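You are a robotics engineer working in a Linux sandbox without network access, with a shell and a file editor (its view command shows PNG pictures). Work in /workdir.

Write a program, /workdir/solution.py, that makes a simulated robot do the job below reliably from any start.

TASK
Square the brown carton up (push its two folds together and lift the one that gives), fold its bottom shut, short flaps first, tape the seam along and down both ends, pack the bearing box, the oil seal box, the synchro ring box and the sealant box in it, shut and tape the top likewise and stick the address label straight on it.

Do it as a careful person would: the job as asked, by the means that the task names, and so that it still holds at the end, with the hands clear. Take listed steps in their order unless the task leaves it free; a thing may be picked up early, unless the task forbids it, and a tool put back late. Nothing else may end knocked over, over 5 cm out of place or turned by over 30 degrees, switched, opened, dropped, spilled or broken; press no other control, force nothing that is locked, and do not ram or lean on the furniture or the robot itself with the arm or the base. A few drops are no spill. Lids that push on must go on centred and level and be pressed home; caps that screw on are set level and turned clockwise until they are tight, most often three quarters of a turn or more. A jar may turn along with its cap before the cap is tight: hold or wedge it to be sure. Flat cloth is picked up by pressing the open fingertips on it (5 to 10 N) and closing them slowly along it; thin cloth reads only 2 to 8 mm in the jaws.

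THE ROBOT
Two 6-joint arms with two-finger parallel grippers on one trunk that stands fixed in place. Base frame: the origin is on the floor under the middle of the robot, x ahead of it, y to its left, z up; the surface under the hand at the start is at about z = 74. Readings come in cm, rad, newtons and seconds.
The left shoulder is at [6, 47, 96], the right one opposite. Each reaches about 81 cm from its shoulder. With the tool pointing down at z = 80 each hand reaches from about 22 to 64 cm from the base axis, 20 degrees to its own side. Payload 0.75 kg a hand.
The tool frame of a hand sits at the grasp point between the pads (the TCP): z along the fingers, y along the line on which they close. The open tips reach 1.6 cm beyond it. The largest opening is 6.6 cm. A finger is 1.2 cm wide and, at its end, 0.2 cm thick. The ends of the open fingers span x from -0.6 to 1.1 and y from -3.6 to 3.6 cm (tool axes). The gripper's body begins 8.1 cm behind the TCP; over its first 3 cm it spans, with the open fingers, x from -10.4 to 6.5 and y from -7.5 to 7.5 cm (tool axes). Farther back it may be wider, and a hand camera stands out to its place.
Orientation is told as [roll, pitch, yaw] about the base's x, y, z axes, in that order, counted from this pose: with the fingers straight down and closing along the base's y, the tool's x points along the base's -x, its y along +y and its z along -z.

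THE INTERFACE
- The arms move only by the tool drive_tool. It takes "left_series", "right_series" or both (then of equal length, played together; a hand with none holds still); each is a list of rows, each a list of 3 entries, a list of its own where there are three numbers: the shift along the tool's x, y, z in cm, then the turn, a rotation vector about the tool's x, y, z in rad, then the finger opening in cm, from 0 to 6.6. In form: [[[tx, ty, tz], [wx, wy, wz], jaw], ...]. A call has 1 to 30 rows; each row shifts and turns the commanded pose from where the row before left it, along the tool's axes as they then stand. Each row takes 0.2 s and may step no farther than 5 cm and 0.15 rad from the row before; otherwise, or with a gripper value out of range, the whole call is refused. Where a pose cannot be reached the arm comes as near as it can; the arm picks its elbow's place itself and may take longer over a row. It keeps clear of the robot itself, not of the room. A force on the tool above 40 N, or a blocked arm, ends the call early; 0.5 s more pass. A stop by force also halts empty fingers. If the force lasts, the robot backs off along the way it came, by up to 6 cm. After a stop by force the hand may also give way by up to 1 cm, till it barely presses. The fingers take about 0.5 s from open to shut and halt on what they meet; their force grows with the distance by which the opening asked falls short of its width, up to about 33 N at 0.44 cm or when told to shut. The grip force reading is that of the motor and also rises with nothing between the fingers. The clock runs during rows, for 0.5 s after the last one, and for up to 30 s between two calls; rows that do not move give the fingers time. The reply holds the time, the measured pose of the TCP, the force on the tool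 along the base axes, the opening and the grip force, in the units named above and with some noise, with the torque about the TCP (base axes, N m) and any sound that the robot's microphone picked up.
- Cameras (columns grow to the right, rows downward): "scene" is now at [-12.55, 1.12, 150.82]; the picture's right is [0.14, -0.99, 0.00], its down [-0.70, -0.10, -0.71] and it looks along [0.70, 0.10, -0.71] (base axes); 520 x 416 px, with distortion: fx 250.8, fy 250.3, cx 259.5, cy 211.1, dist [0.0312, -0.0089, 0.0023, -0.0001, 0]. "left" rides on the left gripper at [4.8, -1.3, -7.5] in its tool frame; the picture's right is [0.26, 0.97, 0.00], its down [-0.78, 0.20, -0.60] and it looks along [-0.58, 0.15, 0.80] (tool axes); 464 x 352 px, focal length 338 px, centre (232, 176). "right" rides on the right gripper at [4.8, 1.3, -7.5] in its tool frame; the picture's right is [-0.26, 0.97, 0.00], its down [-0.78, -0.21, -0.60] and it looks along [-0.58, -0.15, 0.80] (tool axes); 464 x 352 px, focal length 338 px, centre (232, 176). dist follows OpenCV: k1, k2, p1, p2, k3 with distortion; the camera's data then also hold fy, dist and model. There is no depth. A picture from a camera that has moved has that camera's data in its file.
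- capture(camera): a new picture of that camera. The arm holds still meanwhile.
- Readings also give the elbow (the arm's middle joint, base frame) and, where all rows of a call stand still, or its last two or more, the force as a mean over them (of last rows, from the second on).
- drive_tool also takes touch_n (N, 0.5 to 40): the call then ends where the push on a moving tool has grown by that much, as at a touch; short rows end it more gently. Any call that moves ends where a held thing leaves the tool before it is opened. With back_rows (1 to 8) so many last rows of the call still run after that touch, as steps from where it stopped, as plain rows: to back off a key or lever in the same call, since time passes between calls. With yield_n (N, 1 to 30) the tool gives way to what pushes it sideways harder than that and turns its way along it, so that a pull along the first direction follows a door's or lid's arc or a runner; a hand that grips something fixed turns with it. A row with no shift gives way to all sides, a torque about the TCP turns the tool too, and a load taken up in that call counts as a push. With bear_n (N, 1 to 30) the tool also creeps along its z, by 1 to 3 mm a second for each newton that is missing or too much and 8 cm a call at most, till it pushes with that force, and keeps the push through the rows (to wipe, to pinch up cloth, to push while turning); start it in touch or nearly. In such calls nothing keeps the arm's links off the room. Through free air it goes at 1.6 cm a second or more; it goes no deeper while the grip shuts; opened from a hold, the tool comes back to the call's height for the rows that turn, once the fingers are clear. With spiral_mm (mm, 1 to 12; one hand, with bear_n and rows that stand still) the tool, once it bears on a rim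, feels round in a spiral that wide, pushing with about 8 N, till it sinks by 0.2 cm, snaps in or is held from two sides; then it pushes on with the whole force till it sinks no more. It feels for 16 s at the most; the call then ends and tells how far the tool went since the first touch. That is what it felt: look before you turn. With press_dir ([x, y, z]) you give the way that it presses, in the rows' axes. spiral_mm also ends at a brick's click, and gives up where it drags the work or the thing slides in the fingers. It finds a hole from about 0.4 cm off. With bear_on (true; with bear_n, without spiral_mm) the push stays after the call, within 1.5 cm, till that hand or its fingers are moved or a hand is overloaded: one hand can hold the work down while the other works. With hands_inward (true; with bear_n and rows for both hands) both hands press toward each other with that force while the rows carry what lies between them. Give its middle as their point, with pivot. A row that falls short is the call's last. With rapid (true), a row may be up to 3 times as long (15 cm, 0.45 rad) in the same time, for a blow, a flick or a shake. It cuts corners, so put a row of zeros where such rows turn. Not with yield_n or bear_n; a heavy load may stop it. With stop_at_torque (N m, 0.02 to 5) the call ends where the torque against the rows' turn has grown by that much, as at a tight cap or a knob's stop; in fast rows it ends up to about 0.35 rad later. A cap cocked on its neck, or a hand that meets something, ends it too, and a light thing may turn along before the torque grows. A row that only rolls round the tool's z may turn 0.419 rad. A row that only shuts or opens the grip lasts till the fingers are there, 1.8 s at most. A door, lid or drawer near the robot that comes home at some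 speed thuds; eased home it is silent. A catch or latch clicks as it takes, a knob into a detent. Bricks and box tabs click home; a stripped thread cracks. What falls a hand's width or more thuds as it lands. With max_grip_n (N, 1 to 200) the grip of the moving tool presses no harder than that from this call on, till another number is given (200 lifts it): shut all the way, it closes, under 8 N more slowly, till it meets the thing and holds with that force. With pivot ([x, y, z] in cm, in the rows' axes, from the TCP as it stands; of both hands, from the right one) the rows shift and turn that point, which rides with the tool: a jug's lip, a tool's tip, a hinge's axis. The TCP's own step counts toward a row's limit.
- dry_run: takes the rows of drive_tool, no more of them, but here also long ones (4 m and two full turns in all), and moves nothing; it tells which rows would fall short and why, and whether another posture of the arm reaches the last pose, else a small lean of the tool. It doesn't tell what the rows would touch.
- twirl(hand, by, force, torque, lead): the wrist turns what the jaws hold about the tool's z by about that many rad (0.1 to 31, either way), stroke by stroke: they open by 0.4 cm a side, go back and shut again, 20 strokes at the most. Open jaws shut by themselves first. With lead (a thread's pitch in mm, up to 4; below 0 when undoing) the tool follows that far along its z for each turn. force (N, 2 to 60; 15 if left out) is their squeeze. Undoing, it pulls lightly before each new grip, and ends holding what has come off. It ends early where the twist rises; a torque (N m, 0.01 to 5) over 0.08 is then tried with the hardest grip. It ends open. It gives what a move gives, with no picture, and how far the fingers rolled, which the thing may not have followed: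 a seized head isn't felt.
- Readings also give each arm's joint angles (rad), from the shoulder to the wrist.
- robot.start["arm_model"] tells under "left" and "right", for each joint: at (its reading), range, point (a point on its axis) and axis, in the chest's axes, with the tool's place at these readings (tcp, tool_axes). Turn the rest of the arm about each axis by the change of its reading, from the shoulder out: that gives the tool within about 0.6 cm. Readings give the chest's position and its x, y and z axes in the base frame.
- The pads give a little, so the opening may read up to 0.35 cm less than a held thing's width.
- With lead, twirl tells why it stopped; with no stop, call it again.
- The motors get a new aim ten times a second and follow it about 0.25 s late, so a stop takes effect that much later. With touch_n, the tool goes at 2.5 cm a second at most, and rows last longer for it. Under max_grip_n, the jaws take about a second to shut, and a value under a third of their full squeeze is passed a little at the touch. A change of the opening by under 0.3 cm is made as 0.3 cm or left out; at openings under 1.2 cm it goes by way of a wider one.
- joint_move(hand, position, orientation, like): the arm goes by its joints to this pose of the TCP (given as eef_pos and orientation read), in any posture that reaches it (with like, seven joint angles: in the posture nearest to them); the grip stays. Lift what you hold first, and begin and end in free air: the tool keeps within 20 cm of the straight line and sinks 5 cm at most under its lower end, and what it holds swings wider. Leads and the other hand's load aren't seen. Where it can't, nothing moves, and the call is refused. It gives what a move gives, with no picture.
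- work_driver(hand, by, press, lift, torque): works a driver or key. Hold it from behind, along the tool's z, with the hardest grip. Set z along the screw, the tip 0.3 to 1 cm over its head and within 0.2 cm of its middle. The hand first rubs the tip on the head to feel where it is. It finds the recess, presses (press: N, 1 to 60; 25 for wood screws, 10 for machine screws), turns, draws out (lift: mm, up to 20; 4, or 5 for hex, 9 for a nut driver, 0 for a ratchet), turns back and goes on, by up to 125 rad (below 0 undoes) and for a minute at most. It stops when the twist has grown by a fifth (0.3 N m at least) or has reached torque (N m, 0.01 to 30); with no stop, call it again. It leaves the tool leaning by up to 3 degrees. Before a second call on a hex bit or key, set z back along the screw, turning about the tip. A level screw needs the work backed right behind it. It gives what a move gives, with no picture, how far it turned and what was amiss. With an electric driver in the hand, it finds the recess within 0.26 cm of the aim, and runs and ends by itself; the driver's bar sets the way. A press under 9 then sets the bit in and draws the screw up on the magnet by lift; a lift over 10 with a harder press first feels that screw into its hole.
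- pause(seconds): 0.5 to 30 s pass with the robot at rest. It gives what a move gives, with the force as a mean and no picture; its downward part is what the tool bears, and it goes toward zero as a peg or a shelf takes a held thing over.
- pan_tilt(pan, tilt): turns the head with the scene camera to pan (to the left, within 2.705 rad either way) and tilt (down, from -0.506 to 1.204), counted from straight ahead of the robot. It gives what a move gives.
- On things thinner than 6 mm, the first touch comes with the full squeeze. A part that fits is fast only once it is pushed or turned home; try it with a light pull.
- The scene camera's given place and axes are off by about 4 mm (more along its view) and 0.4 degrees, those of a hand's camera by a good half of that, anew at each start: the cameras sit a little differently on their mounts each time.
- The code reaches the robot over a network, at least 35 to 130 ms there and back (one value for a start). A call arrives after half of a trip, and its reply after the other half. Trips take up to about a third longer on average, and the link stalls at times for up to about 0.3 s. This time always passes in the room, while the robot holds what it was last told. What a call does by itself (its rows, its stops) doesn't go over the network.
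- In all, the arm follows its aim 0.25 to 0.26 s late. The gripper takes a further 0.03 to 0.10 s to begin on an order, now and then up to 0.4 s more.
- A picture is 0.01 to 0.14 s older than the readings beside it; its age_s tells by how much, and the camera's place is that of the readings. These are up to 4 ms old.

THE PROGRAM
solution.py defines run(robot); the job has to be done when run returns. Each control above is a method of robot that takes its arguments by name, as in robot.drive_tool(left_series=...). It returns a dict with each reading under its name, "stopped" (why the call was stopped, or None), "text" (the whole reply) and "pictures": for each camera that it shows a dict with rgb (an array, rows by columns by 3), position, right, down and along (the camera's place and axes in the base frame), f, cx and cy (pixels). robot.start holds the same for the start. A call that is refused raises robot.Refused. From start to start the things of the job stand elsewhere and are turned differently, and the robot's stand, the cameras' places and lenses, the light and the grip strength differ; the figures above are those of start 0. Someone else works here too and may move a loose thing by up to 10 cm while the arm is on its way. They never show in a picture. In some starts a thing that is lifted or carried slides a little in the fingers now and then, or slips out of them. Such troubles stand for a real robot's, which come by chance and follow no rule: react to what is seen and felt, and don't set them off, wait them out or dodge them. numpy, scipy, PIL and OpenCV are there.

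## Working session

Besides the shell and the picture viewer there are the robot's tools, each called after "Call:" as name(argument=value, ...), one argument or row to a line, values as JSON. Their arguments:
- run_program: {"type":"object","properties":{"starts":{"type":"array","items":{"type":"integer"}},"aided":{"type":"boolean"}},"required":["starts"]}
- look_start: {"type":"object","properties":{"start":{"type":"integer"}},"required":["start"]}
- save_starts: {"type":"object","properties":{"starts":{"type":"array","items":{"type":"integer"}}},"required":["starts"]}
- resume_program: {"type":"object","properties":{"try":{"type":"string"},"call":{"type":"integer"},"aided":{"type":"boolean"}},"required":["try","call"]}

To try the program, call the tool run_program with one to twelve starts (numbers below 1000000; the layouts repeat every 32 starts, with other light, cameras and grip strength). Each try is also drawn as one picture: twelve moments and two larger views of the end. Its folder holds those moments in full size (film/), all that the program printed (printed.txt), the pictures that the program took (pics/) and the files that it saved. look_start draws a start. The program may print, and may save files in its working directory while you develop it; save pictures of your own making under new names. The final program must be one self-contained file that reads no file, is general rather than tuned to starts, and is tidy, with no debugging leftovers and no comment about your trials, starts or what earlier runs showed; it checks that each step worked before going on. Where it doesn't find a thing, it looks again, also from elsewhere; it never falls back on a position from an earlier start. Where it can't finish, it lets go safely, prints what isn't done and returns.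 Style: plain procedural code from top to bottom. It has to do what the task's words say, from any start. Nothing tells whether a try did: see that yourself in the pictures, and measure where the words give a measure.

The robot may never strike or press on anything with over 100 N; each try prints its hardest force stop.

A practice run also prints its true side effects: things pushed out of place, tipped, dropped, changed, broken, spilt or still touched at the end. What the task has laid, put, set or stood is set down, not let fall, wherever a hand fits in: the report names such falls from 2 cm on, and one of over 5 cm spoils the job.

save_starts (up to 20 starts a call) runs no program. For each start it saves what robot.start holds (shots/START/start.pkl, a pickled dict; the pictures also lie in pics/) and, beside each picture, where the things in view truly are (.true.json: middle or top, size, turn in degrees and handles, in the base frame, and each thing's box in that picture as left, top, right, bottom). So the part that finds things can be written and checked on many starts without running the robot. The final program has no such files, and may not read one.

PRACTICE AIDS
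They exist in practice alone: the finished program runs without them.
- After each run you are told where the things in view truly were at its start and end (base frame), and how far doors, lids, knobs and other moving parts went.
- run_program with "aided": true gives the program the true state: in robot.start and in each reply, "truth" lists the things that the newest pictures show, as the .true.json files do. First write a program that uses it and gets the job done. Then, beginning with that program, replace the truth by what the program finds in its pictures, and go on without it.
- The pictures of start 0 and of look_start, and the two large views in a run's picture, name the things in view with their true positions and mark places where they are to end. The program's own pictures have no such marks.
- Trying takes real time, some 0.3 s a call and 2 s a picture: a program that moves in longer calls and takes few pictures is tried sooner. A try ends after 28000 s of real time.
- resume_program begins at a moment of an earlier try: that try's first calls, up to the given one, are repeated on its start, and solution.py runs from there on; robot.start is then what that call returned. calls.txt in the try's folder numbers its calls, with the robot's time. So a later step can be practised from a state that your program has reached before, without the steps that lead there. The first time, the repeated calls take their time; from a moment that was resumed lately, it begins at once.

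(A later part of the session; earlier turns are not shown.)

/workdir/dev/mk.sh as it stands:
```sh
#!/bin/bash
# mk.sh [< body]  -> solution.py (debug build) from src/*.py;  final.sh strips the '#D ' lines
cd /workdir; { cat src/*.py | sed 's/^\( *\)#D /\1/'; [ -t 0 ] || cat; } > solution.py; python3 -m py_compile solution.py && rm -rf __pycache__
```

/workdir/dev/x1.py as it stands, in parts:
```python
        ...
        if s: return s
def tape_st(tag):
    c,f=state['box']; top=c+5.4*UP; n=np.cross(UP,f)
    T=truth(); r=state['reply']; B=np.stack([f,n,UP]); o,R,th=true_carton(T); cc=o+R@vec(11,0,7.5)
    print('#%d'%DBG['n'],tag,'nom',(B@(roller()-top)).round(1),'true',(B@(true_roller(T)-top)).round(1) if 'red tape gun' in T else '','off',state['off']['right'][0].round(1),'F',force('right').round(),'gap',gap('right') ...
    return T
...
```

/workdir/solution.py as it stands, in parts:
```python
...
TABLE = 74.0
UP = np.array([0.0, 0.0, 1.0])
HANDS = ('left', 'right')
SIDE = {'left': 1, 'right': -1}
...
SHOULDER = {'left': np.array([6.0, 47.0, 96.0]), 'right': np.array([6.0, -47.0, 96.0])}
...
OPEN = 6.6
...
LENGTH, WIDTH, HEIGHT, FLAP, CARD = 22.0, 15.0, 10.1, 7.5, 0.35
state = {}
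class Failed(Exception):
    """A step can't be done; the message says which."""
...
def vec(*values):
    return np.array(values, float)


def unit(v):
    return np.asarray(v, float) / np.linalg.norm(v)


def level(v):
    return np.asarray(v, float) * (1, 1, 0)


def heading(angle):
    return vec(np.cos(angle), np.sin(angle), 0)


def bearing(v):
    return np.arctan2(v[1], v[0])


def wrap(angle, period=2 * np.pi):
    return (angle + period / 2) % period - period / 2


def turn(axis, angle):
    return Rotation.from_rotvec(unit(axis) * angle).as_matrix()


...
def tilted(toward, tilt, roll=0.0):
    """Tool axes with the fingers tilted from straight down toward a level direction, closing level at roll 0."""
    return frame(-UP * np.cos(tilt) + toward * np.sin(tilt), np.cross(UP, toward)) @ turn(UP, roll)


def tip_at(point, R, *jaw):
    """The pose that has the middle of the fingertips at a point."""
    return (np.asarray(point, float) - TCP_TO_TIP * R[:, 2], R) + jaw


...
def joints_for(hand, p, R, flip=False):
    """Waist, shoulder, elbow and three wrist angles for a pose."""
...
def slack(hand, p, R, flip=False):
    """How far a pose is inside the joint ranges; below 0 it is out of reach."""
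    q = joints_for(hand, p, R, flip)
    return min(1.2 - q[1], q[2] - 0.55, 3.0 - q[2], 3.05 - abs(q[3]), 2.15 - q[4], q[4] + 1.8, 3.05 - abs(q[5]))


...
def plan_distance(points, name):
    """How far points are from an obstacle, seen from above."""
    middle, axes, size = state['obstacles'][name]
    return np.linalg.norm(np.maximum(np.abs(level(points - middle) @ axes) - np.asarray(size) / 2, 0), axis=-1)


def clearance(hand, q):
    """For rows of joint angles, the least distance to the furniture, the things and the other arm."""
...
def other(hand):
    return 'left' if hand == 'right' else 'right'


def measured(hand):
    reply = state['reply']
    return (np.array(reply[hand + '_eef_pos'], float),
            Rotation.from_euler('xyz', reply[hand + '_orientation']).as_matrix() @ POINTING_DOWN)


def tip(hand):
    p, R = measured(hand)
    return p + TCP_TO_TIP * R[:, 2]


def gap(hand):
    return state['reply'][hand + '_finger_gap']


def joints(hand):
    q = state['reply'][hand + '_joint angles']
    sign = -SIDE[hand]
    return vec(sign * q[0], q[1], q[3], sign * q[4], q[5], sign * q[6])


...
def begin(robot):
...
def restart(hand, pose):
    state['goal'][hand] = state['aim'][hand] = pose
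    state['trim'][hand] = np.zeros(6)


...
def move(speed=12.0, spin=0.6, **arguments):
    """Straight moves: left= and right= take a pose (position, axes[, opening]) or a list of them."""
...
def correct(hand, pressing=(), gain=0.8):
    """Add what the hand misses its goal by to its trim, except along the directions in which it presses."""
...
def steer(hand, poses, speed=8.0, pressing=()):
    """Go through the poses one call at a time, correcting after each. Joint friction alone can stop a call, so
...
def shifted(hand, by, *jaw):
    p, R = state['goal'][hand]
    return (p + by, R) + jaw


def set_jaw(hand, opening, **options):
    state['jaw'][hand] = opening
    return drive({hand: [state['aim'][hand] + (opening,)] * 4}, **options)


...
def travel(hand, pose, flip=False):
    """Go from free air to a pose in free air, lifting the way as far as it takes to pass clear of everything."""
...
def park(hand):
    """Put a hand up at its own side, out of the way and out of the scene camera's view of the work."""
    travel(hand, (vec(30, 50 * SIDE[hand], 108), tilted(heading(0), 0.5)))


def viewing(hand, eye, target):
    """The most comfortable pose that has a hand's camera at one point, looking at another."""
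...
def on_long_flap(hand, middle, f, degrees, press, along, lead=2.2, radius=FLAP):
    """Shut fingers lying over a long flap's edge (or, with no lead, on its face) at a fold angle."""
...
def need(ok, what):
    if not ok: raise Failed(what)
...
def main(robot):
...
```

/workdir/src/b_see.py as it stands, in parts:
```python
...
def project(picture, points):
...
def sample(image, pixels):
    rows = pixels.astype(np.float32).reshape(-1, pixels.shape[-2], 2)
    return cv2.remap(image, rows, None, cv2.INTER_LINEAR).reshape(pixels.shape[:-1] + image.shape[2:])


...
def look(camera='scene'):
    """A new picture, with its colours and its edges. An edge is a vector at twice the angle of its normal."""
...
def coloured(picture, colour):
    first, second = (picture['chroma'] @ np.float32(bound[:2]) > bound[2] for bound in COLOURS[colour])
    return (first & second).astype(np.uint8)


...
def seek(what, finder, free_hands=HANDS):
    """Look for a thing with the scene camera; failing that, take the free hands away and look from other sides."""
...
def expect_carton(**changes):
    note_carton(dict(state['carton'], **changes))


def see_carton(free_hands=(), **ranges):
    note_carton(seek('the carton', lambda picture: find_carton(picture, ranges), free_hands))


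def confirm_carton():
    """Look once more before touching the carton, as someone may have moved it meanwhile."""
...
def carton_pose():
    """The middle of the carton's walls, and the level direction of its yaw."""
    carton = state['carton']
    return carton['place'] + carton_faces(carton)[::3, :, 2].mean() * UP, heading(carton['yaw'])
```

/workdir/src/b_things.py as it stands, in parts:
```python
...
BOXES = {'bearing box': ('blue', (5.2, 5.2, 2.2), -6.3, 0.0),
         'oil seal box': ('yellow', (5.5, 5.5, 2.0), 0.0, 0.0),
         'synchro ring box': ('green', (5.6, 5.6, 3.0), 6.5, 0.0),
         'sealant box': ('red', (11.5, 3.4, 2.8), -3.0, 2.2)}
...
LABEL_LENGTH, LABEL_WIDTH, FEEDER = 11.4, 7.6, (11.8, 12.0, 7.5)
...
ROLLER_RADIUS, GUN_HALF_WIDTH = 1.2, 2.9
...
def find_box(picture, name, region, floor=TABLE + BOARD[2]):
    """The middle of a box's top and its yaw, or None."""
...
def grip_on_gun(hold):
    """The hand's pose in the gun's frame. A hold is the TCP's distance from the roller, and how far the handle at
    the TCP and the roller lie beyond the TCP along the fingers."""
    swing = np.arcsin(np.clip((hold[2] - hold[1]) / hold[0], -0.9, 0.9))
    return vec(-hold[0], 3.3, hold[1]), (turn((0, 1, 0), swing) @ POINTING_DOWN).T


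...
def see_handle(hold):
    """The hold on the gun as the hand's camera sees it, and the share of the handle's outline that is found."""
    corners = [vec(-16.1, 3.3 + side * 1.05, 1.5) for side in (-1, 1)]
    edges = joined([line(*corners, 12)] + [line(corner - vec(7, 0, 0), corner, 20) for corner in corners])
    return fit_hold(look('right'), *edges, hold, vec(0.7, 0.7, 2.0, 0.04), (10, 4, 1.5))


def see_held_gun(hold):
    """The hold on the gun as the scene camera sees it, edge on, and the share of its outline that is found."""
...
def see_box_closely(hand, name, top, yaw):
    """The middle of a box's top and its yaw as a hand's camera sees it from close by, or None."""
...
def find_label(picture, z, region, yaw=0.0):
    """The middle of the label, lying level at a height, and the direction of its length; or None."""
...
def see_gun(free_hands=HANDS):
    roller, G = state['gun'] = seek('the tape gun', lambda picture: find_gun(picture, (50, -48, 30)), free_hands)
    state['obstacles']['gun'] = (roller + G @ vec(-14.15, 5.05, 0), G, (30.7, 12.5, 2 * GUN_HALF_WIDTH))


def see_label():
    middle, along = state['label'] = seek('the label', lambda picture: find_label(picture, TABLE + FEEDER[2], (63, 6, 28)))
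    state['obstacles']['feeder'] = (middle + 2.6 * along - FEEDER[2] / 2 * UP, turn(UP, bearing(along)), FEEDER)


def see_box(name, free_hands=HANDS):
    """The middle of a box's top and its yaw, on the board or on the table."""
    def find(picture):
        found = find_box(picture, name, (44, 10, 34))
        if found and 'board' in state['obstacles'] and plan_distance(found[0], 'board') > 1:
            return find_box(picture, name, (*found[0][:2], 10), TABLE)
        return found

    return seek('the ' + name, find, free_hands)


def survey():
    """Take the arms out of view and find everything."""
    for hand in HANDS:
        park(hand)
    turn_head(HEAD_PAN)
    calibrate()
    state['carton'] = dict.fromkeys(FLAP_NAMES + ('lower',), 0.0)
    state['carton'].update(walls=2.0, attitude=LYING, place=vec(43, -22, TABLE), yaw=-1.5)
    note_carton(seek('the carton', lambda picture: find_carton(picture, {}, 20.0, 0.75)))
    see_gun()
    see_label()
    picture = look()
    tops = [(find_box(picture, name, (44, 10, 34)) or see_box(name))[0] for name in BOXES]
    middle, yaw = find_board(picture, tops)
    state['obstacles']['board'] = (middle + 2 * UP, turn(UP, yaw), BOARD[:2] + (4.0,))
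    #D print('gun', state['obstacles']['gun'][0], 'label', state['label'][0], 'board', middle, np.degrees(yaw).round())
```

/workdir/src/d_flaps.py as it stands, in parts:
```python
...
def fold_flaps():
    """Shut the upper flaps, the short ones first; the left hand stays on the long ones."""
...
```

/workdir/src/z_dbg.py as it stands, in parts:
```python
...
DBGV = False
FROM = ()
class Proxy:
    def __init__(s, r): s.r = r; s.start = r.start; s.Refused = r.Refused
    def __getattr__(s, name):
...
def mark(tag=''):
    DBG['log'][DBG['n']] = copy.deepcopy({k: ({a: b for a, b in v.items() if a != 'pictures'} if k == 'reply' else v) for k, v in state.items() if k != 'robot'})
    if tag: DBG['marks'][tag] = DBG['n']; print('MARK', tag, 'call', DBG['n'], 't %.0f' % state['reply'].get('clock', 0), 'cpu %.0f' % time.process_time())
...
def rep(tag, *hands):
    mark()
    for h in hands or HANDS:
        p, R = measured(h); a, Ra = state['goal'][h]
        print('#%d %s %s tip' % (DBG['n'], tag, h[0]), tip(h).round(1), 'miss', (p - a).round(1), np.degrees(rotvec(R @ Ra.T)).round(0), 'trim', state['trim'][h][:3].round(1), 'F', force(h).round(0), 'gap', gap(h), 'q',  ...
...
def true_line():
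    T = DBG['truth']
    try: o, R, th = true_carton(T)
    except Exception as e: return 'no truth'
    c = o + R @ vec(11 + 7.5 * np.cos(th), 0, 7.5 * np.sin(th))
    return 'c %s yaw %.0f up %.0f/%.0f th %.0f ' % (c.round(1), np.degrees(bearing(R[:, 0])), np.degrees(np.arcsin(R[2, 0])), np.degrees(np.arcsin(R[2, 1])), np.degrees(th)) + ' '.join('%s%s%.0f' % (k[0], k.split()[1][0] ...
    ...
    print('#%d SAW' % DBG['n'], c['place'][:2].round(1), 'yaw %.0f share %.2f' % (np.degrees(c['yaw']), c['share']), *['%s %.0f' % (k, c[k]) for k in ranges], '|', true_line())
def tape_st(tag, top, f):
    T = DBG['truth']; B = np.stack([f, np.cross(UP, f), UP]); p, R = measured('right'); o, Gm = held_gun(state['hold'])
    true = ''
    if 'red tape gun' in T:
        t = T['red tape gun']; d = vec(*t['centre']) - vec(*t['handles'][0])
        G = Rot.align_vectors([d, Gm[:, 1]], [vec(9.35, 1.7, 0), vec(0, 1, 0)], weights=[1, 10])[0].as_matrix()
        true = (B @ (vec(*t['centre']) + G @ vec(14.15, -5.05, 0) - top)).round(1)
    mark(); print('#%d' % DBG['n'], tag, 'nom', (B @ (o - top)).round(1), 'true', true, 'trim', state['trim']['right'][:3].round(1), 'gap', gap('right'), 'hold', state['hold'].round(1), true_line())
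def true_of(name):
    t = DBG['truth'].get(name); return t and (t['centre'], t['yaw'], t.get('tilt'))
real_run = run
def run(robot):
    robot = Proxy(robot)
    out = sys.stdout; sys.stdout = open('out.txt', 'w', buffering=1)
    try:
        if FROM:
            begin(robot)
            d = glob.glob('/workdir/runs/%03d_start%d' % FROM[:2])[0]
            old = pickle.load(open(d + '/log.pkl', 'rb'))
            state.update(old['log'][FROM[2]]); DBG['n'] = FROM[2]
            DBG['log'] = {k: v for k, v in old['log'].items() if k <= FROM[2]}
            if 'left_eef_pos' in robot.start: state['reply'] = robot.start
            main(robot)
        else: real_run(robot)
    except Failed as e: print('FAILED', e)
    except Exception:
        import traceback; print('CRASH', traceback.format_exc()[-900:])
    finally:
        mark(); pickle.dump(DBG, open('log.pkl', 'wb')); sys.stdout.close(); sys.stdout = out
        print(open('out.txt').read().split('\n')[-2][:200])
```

View /workdir/pics/a.png

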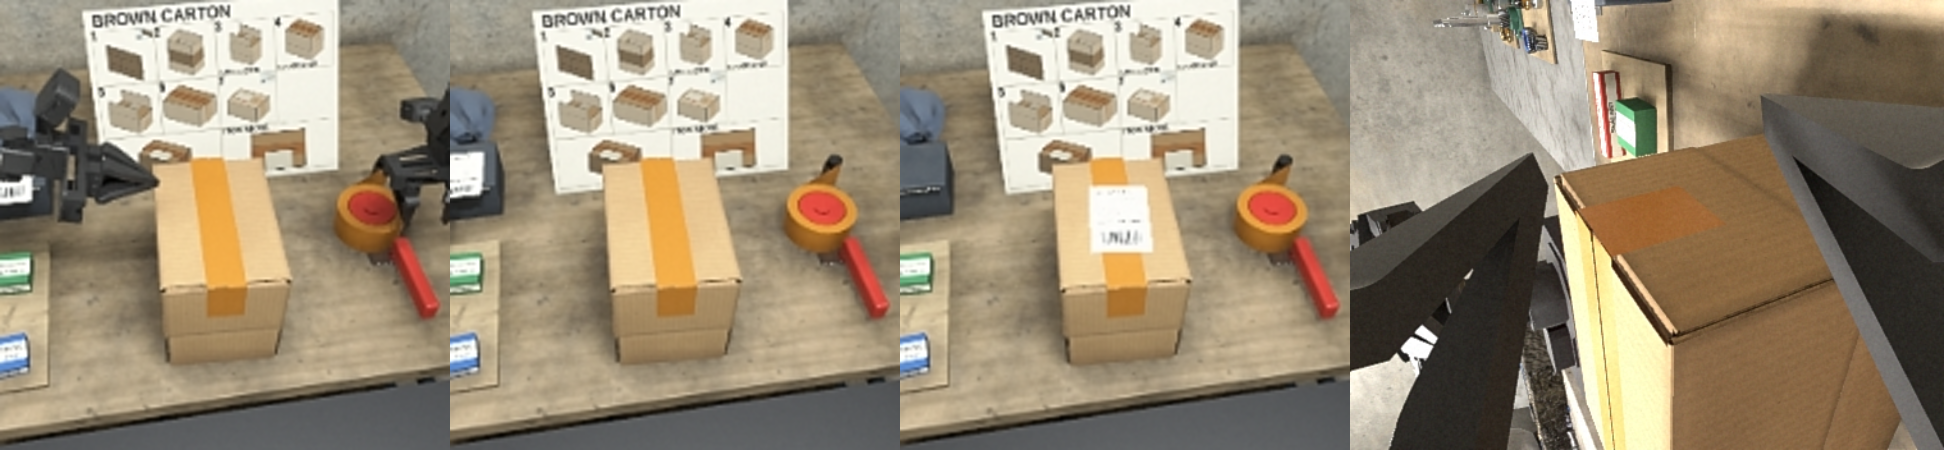

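```bash
cd /workdir; cat > src/e_tape.py <<'E'


# ---------------------------------------------------------------- taping
# state['hold'] tells how the right hand holds the gun, see grip_on_gun.

FLAT_HOLD, UPRIGHT_HOLD = vec(18.4, -0.7, -0.7), vec(18.3, -0.7, 1.0)


def with_gun(roller, G, *jaw):
    grip, axes = grip_on_gun(state['hold'])
    return (roller + G @ grip, G @ axes) + jaw


def gun_tipped(degrees, lift=0.0):
    """The hand's pose with the gun tipped up on its roller end by so much, and drawn in from its place meanwhile."""
    roller, G = state['gun']
    angle, share = np.radians(degrees), min(1.0, degrees / 48)
    H = turn(UP, -share * bearing(G[:, 0])) @ G @ turn((0, 1, 0), angle) @ turn((1, 0, 0), angle)
    roller = roller + share * vec(50 - roller[0], -0.5 * (45 + roller[1]), 0)
    rest = 1.3 * np.sqrt(1 - H[2, 2] ** 2) - GUN_HALF_WIDTH + lift
    return with_gun(roller + rest * UP + GUN_HALF_WIDTH * H[:, 2], H)


def gun_over(along, up, lean=10, aside=0.0):
    """The hand's pose with the roller so far along and over the seam, and the gun leaning toward the robot."""
    (middle, f), angle = carton_pose(), np.radians(lean)
    x, y = f * np.sin(angle) - UP * np.cos(angle), f * np.cos(angle) + UP * np.sin(angle)
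    roller = middle + along * f + (HEIGHT / 2 + CARD + up) * UP + aside * np.cross(UP, f)
    return with_gun(roller, np.stack([x, y, np.cross(x, y)], 1))


def carry_gun(poses, speed=8.0, pressing=()):
    for pose in poses:
        steer('right', [pose], speed, pressing)
        need(gap('right') > 1.5, 'the tape gun is not in the hand')


def take_gun():
    """Grip the handle and rear the gun up on its roller, so that it doesn't swing down between the pads."""
    state['hold'] = FLAT_HOLD
    see_gun(['right'])
    travel('right', gun_tipped(0, 11) + (5.5,))
    steer('right', [gun_tipped(0, 6)])
    before = state['gun']
    see_gun(['right'])
    need(np.linalg.norm(state['gun'][0] - before[0]) < 1.5, 'the tape gun has been moved')
    if state['goal']['right'][0][2] > TABLE + 12:
        travel('right', gun_tipped(0, 11))
    steer('right', [gun_tipped(0, lift) for lift in (5, 4, 1.5, 0)])
    set_jaw('right', 0)
    need(1.5 < gap('right') < 2.7, 'the hand has missed the tape gun')
    state.setdefault('gun home', state['gun'])
    carry_gun([gun_tipped(degrees) for degrees in (12, 24, 36, 48)])
    carry_gun([gun_tipped(58, 4), gun_over(9, 0, 10, -24), gun_over(14.5, -2, 10, -14)], 12)
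    hold, share = see_held_gun(UPRIGHT_HOLD)
    state['hold'] = hold if share > 0.2 else UPRIGHT_HOLD
    state['handle bias'] = see_handle(state['hold'] + vec(0.6, 0, 1))[0] - state['hold']
    #D print('hold', hold, 'share %.2f' % share, 'bias', state['handle bias']); tape_st('hover')


def watch_gun():
    """Follow the gun where it slides or swings between the pads."""
    seen, share = see_handle(state['hold'] + state['handle bias'])
    change = seen - state['handle bias'] - state['hold']
    #D print('   watch', change.round(1), 'share %.2f' % share)
    if share > 0.3 and np.abs(change).max() > 0.8:
        state['hold'] = state['hold'] + change


def put_gun_back():
    state['gun'] = state.pop('gun home')
    move(10, right=[gun_over(-12, 2, 30, -18), gun_over(2, 1, 20, -28), gun_tipped(48, 5)])
    state['hold'] = FLAT_HOLD + (state['hold'] - FLAT_HOLD) * (1, 0, 0)
    correct('right')
    steer('right', [gun_tipped(48, 2)] + [gun_tipped(degrees, 0.3) for degrees in (48, 36, 24, 12, 0)])
    set_jaw('right', 5.5)
    move(right=shifted('right', 12 * UP))
    #D print('gun back', true_of('red tape gun'))


def lay_tape():
    """Roll tape up the far wall, along the seam and down the near wall, while the left hand holds the carton."""
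    middle, f = carton_pose()
    n, loose = np.cross(UP, f), gap('right')

    def roll(*places, pressing=()):
        for place in places:
            carry_gun([gun_over(*place)], 5, pressing)

    def roll_on_wall(end, along, heights, lean, wanted):
        # Pressing the roller on a wall twists the handle, which prises the fingers apart: the gap is the gauge.
        for _ in range(9):
            roll((end * along, heights[0], lean), pressing=[f])
            if gap('right') - loose > wanted - 0.04:
                break
            along -= 0.6
        #D tape_st('wall %.1f' % along)
        for up in heights[1:]:
            along -= np.clip(5 * (wanted - (gap('right') - loose)), -0.4, 0.5)
            roll((end * along, up, lean), pressing=[f])
        #D tape_st('on %.1f' % along)
        return end * along

    roll((15, -4, 10, -6), (14.5, -5))
    watch_gun()
    roll((13.5, -5), (12.4, -5))
    #D tape_st('beside')
    along = roll_on_wall(1, 11.2, (-5, -4, -3, -2, -1, -0.2), 10, 0.13)
    roll((along + 0.6, 0.7, 11), pressing=[f])
    state['trim']['right'][2] -= 1.5
    roll((9.5, 0.5, 14), (8.3, 0.3, 16))
    #D tape_st('over')
    watch_gun()
    roll((7, 0.2, 18), (5.5, 0.2, 20), (3.5, 0.2, 22), (1, 0.2, 22))
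    #D tape_st('top')
    beside = lambda up: tip_at(middle - 3 * f + 5.8 * n + (HEIGHT / 2 + CARD + up) * UP, tilted(-n, 1.2))
    move(6, left=[shifted('left', 7 * UP), beside(7), beside(1)])
    state['trim']['left'][2] = 0
    move(4, left=beside(-1.8))
    watch_gun()
    roll(*((along, 0.2, 22) for along in (-1.5, -4, -6.5, -9)), (-11, 0.3, 22), (-12.5, 0.4, 22))
    #D tape_st('top')
    roll((-14.5, 1, 26), (-15.5, -0.5, 34))
    watch_gun()
    roll((-15, -2, 43), (-13.5, -2, 50))
    #D tape_st('lean')
    along = roll_on_wall(-1, 12.4, (-2, -3, -4), 52, 0.2)
    roll((along - 0.2, -4.3, 43), (along - 0.4, -4.5, 34), (along - 0.6, -4.5, 27), pressing=[f])
    roll((-15, -4.5, 30), (-16.5, -4, 32, -4), (-16.5, -2, 35, -12))
    #D tape_st('away')


def tape_on(picture, points, across):
    """For points on the carton, whether they are more orange than the card on either side."""
    middle, left, right = (sample(picture['chroma'], project(picture, points + side * across)).sum(1) for side in (0, 5, -5))
    return middle - np.minimum(left, right) > 0.2


def check_tape():
    """See that the tape covers the seam and reaches down both ends."""
    see_carton(HANDS)
    middle, f = carton_pose()
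    n, top = np.cross(UP, f), middle + (HEIGHT / 2 + CARD) * UP
    tail = lambda end: top + end * (LENGTH / 2 + CARD) * f - np.linspace(1.0, 2.8, 6)[:, None] * UP
    picture = look()
    seam = top + np.linspace(-10, 10, 21)[:, None] * f
    #D print('tape', [tape_on(picture, p, n).mean().round(2) for p in (seam - 0.6 * n, seam + 0.6 * n, tail(-1))])
    need(min(tape_on(picture, seam + side * n, n).mean() for side in (-0.6, 0.6)) > 0.85, 'the tape does not cover the seam')
    need(tape_on(picture, tail(-1), n).mean() > 0.8, 'the tape does not reach down the near end')
    travel('right', viewing('right', top + 19 * f - 14 * n + 5 * UP, tail(1)[-1]) + (OPEN,))
    picture = look('right')
    #D print('far tail', [tape_on(picture, tail(1) + side * n, n).mean().round(2) for side in (-1.5, 0, 1.5)]); mark()
    need(max(tape_on(picture, tail(1) + side * n, n).mean() for side in (-1.5, 0, 1.5)) > 0.6,
         'the tape does not reach down the far end')


def shut_and_tape():
    fold_flaps()
    move(4, left=shifted('left', -1.4 * UP))
    persist(take_gun, hands=['right'])
    lay_tape()
    put_gun_back()
    move(8, left=shifted('left', 8 * UP))
    for hand in HANDS:
        park(hand)
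    check_tape()
E
cat > src/f_pack.py <<'E'


# ---------------------------------------------------------------- packing

GRIP_DEPTH = 1.2
SPLAYED = {'left': (-45, 10), 'right': (-45, 10)}


def splay_long_flaps():
    """Bend both long flaps outward, so that a hand passes between them."""
    def both(degrees, press):
        return {hand: on_long_flap(hand, middle, f, degrees, press, -2, 2.0) for hand in HANDS}

    see_carton(HANDS, **SPLAYED)
    middle, f = carton_pose()
    for hand in HANDS:
        travel(hand, both(0, -5)[hand])
    confirm_carton()
    for hand in HANDS:
        steer(hand, [both(0, press)[hand] for press in (-3, -1.5)])
    for degrees, press in ((0, 1.5), (-15, 1.5), (-30, 1.5), (-45, 1.5), (-45, -5)):
        move(6, **both(degrees, press))
    expect_carton(left=-15, right=-22)
    for hand in HANDS:
        park(hand)
    see_carton(HANDS, **SPLAYED)
    need(max(state['carton']['left'], state['carton']['right']) < -5, 'the long flaps do not stay apart')


def gripping(top, yaw, tilt, off=0.0):
    """The pose that holds a box, given by the middle of its top; the box stands out by off on the camera's side."""
    return tip_at(top - off * heading(yaw) - GRIP_DEPTH * UP, tilted(heading(yaw), tilt, np.pi))


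def ease(hand, pose):
    """How comfortably a hand gets down to a pose; below 0 it doesn't."""
    p, R = pose[:2]
    return min(slack(hand, p, R), slack(hand, p + 7 * UP, R), 0.1 * clearance(hand, joints_for(hand, p + 3 * UP, R))[0], 0.25)


def grip_yaws(name, yaw):
    size = BOXES[name][1]
    return yaw + np.arange(0, 2 * np.pi, np.pi / 2 if size[0] == size[1] else np.pi)


def relay_spot():
    """A free place on the table that both hands reach."""
    spots = np.array([(x, y, TABLE) for x in np.arange(32, 46.0) for y in np.arange(-22, 14.0)])
    room = [weight * (reach - np.linalg.norm(level(spots - SHOULDER[hand]), axis=1))
            for hand, weight, reach in (('right', 0.3, 57), ('left', 0.2, 66))]
    room += [plan_distance(spots, name) - margin for name, margin in (('board', 6), ('carton', 6))]
    return spots[np.min(room, 0).argmax()]


def need_box(hand, name):
    need(abs(gap(hand) + 0.2 - BOXES[name][1][1]) < 0.8, 'the %s is not in the hand' % name)


def pick(hand, name, top, yaw, tilt, off):
    """Take a box from above, by where the hand's own camera sees it."""
    above = lambda height: gripping(top + height * UP, yaw, tilt, off)
    travel(hand, above(7) + (OPEN,))
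    steer(hand, [above(4.5), above(4)], 6)
    seen = see_box_closely(hand, name, top, yaw)
    #D print('pick', name, hand, 'top', top, 'close', seen and (seen[0] - top, np.degrees(seen[1] - yaw).round()), 'true', true_of(name)); mark()
    need(seen is not None and np.linalg.norm(seen[0] - top) < 3, 'the %s has been moved' % name)
    top, yaw = level(seen[0]) + top[2] * UP, seen[1]
    steer(hand, [above(height) for height in (3.0, 2.5, 2.2, 2.0, 0.7, 0)], 6)
    #D rep('around', hand)
    set_jaw(hand, 0)
    #D print('gap', gap(hand), true_of(name))
    need_box(hand, name)
    move(**{hand: shifted(hand, 7 * UP)})
    need_box(hand, name)


def set_down(hand, name, pose, above):
    p, R = pose
    steer(hand, [(p + z * UP, R) for z in (above - 1, 3, 1.2, 0.3, -0.2)])
    #D rep('down', hand); print(true_of(name))
    held = gap(hand)
    set_jaw(hand, min(OPEN, BOXES[name][1][1] + 1.5))
    move(**{hand: (p + above * UP, R)})
    need(held > 2, 'the %s has slipped out' % name)


def relay(name, top, yaw):
    """Bring a box within the right hand's reach."""
    spot = relay_spot() + BOXES[name][1][2] * UP
    _, at_pick, at_spot, tilt = max(
        (min(ease('left', gripping(top, a, tilt)), ease('left', gripping(spot, b, tilt))) - 0.1 * abs(tilt), a, b, tilt)
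        for tilt in (0, 0.15, -0.15, 0.3, -0.3, 0.45, -0.45) for a in grip_yaws(name, yaw) for b in np.arange(0, 6.2, np.pi / 4))
    #D print('relay', spot, round(_, 2), tilt)
    pick('left', name, top, at_pick, tilt, 0.0)
    travel('left', gripping(spot + 7 * UP, at_spot, tilt))
    need_box('left', name)
    set_down('left', name, gripping(spot, at_spot, tilt), 7)
    park('left')


def in_carton(name):
    """Whether the right hand's camera, over the open carton, sees a box's colour on the carton's floor."""
    middle, f = carton_pose()
    if np.linalg.norm(level(measured('right')[0] - middle)) > 9:
        travel('right', viewing('right', middle + 27 * UP - 3 * f, middle) + (OPEN,))
    picture = look('right')
    floor = np.array([(x, y, -2.5) for x in np.arange(-10, 10.1, 0.5) for y in np.arange(-7, 7.1, 0.5)])
    seen = sample(coloured(picture, BOXES[name][0]), project(picture, middle + floor @ turn(UP, bearing(f)).T)).sum() / 4
    #D print('in carton', name, seen, true_of(name))
    return seen > 2.5


def pack(name):
    size, along, rest = BOXES[name][1:]
    off, lean = (1.2, 0.12) if abs(along) > 5 else (0.0, 0.0)
    if loose_box(look(), name) is None and in_carton(name):
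        return
    for relayed in (False, True):
        top, yaw = see_box(name)
        comfort, at_pick, tilt = max((ease('right', gripping(top, a, t, off)) - 0.2 * abs(t - lean), a, t)
                                     for t in lean + vec(0, -0.12, 0.12) for a in grip_yaws(name, yaw))
        #D print(name, top, 'right ease %.2f' % comfort)
        if comfort > 0.03 or relayed:
            break
        park('right')
        relay(name, top, yaw)
    pick('right', name, top, at_pick, tilt, off)
    above = 21 + GRIP_DEPTH + 1 - 2 * CARD - rest - size[2]
    for _ in range(2):
        see_carton()
        middle, f = carton_pose()
        place = level(middle) + along * f + (TABLE + 2 * CARD + rest + size[2]) * UP
        pose = gripping(place, bearing(f if along > 0 else -f), lean, off)
        if np.linalg.norm(measured('right')[0] - pose[0] - above * UP) > 3:
            travel('right', (pose[0] + above * UP, pose[1]))
    need_box('right', name)
    set_down('right', name, pose, above)
    need(in_carton(name), 'the %s is not in the carton' % name)
E
cat > src/g_label.py <<'E'


# ---------------------------------------------------------------- the label

LABEL_PINCH = 1.2


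def label_axes(f, pitch, skew, roll):
    """Tool axes that hold the label by its near end, askew for reach, with the label pitched down along f."""
    return turn(np.cross(UP, f), pitch) @ turn(UP, skew) @ tilted(f, 1.25, roll)


def fetching(grip):
    """Poses that come up to the label's free end, pinch it and draw it off the feeder."""
    middle, along = state['label']
    return [tip_at(middle + (inward - LABEL_LENGTH / 2) * along + up * UP, label_axes(along, 0, *grip))
            for inward, up in ((-5, 0), (-1, 0), (LABEL_PINCH, 0), (-3, 0.8), (-8, 4), (-9, 10))]


def laying(pinch, f, grip):
    """Poses that hold the label level over where its pinched end goes, then set its far end on and lay it down."""
    free = LABEL_LENGTH - LABEL_PINCH
    return [tip_at(pinch + 8.5 * UP, label_axes(f, -0.3, *grip))] + [
        tip_at(pinch + free * (1 - np.cos(a)) * f + (0.4 + free * np.sin(a)) * UP, label_axes(f, 0.25, *grip))
        for a in (0.95, 0.75, 0.6, 0.45, 0.3, 0.15, 0.0)]


def way_with_label(pinch, f):
    """The hand, its grip, and its wrist postures for fetching and laying that keep farthest from the limits."""
    def comfort(hand, poses, flip):
        return min(min(slack(hand, *pose, flip), abs(joints_for(hand, *pose, flip)[4]) - 0.15) for pose in poses)

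    ways = []
    for hand in HANDS:
        for grip in ((-SIDE[hand] * skew, roll) for skew in (0.2, 0.5, 0.8) for roll in (np.pi / 2, -np.pi / 2)):
            fetch, lay = ([comfort(hand, poses, flip) for flip in (False, True)] for poses in (fetching(grip), laying(pinch, f, grip)))
            ways += [(min(fetch[a], lay[b], 0.25) - 0.1 * abs(grip[0]) + 0.03 * (grip[1] * SIDE[hand] < 0) + 0.02 * (a == b),
                      hand, grip, a, b) for a in (False, True) for b in (False, True)]
    #D print('label way', max(ways))
    return max(ways)[1:]


def take_label(hand, grip, flip):
    before = state['label'][0]
    poses = fetching(grip)
    travel(hand, poses[0] + (3.0,), flip)
    see_label()
    need(np.linalg.norm(state['label'][0] - before) < 1.5, 'the label has been moved')
    steer(hand, poses[:3])
    set_jaw(hand, 0)
    #D print('pinched', tip(hand), true_of('address label'))
    move(5, **{hand: poses[3:]})
    #D print('off', tip(hand), true_of('address label')); mark()


def put_label_on():
    """Lay the label along the seam with one hand, and hold it down with the other while the fingers peel off."""
    see_carton(HANDS)
    see_label()
    middle, f = carton_pose()
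    top, n = middle + (HEIGHT / 2 + CARD) * UP, np.cross(UP, f)
    pinch = top + (LABEL_PINCH - LABEL_LENGTH / 2) * f
    hand, grip, fetch_flip, lay_flip = way_with_label(pinch, f)
    take_label(hand, grip, fetch_flip)
    travel(hand, laying(pinch, f, grip)[0], lay_flip)
    along = f
    for _ in range(3):
        steer(hand, laying(pinch, along, grip)[:1] * 2)
        see_carton()
        middle, f = carton_pose()
        top, n = middle + (HEIGHT / 2 + CARD) * UP, np.cross(UP, f)
        seen = find_label(look(), tip(hand)[2], (*(tip(hand) + 4.5 * along)[:2], 12), bearing(along))
        need(seen is not None, 'the label is not in the hand')
        askew = wrap(bearing(f) - bearing(seen[1]), np.pi)
        #D print('over', tip(hand), 'seen', seen[0], np.degrees(bearing(seen[1])).round(1), true_of('address label'), true_line()); mark()
        pinch = top + level(pinch - seen[0]) @ turn(UP, askew).T
        along = turn(UP, askew) @ along
        if abs(askew) < 0.03:
            break
    poses = laying(pinch, along, grip)
    steer(hand, poses[1:3])
    steer(hand, poses[3:], 4)
    #D print('down', tip(hand), true_of('address label')); mark()
    helper = other(hand)
    R = tilted(unit(n - f), 0.6) if helper == 'right' else tilted(unit(-n - 0.2 * f), 1.1)
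    pressing = lambda up: tip_at(top + up * UP, R, 0.0)
    travel(helper, pressing(7))
    steer(helper, [pressing(4), pressing(2)])
    move(4, **{helper: pressing(-1.8)})
    set_jaw(hand, 1.5)
    back = unit(level(poses[-1][1][:, 2]))
    move(3, **{hand: shifted(hand, 0.6 * UP - 6 * back)})
    move(**{hand: shifted(hand, 6 * UP - 3 * back)})
    move(**{helper: pressing(7)})
    #D print('out', true_of('address label'), true_line()); mark()


def press_label():
    """Press the label on all along, and see that it lies straight."""
    for hand in HANDS:
        park(hand)
    see_carton(HANDS)
    middle, f = carton_pose()
    top = middle + (HEIGHT / 2 + CARD) * UP
    centre, along = seek('the label', lambda picture: find_label(picture, top[2], (*top[:2], 14), bearing(f)))
    R = tilted(along, 0.0)
    travel('right', tip_at(centre + 6 * UP, R, 5.5))
    for s in (4.8, 1.6, -1.6, -4.8):
        steer('right', [tip_at(centre + s * along + 2.5 * UP, R)])
        move(6, right=[tip_at(centre + s * along + z * UP, R) for z in (-1.5, 3)])
    move(right=shifted('right', 6 * UP))
    park('right')
    #D print('label', centre - top, np.degrees(bearing(along) - bearing(f)).round(1), true_of('address label'), true_line())
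    if abs(wrap(bearing(along) - bearing(f), np.pi)) > 0.15:
        raise Failed('the label is askew')
E
cat > src/h_job.py <<'E'


# ---------------------------------------------------------------- the job

def let_go(hand):
    """Set down what a hand holds, and lift the hand."""
    restart(hand, measured(hand))
    if state['jaw'][hand] == 0 and gap(hand) > 0.2:
        for _ in range(30):
            height = measured(hand)[0][2]
            if move(6, **{hand: shifted(hand, -1.2 * UP)}) or measured(hand)[0][2] - state['goal'][hand][0][2] > 1.0 \
                    and height - measured(hand)[0][2] < 0.3:
                break
        set_jaw(hand, OPEN)
        restart(hand, measured(hand))
    p, R = measured(hand)
    lift = max((z for z in range(2, 12, 2) if slack(hand, p + z * UP, R, joints(hand)[4] < 0) > 0 and p[2] + z < 112), default=0)
    move(8, **{hand: (p + lift * UP, R)})


def persist(step, *arguments, hands=HANDS):
    """Do a step, beginning it anew with free hands where it hasn't worked."""
    for tries_left in (3, 2, 1, 0):
        try:
            return step(*arguments)
        except Again as trouble:
            if not tries_left:
                raise
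            print('Once more, as', trouble)
            for hand in hands:
                let_go(hand)


def turn_over():
    persist(tip_on_end)
    persist(set_upright)


def run(robot):
    steps = [('finding the things', survey),
             ('squaring the carton up', square_up),
             ('standing it bottom up', stand_up),
             ('shutting and taping its bottom', shut_and_tape),
             ('turning it over', turn_over),
             ('opening its top', splay_long_flaps),
             *(('packing the ' + name, pack, name) for name in BOXES),
             ('setting it ready for shutting', slide_to_work_place),
             ('shutting and taping its top', shut_and_tape),
             ('putting the label on', put_label_on),
             ('pressing the label down', press_label)]
    begin(robot)
    for done, (what, *step) in enumerate(steps):
        #D if done < FIRST: continue
        #D if done > LAST: return print('ENDED EARLY as asked')
        try:
            #D mark('%d %s' % (done, what))
            persist(*step)
        except (Failed, robot.Refused) as trouble:
            for hand in HANDS:
                let_go(hand)
            print('Stopped, as %s. Not done: %s.' % (trouble, ', '.join(step[0] for step in steps[done:])))
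            return
    print('The job is done.')
E
python3 - <<'E'
import re
p='/workdir/src/b_things.py'; s=open(p).read()
old=s[s.index('def see_box(name'):s.index('def survey')]
new='''def loose_box(picture, name):
    """The middle of a box's top and its yaw, on the board or on the table; or None."""
    found = find_box(picture, name, (44, 6, 38))
    if found and 'board' in state['obstacles'] and plan_distance(found[0], 'board') > 1:
        found = find_box(picture, name, (*found[0][:2], 10), TABLE)
    inside = found and np.abs((found[0] - state['carton']['place']) @ turn(UP, state['carton']['yaw']))[:2] < (12, 8.5)
    return None if found is None or inside.all() else found


def see_box(name):
    return seek('the ' + name, lambda picture: loose_box(picture, name))


'''
s=s.replace(old,new).replace("tops = [(find_box(picture, name, (44, 10, 34)) or see_box(name))[0] for name in BOXES]","tops = [(loose_box(picture, name) or see_box(name))[0] for name in BOXES]")
open(p,'w').write(s)
p='/workdir/src/z_dbg.py'; s=open(p).read()
s=s.replace("def tape_st(tag, top, f):\n    T =","def tape_st(tag):\n    top, f = carton_pose(); top = top + 5.4 * UP\n    T =")
s=s.replace("FROM = ()\n","FROM = ()\nFIRST, LAST = 0, 99\n")
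s=s.replace("""            main(robot)
""","""            globals()['begin'] = lambda robot: None
            main(robot)
""")
s=s.replace("real_run = run\n","real_run = main = run\n")
open(p,'w').write(s)
E
dev/mk.sh <<'E'
LAST = 3
E
python3 -m pyflakes solution.py 2>/dev/null | head
```

```text
(no output)
```

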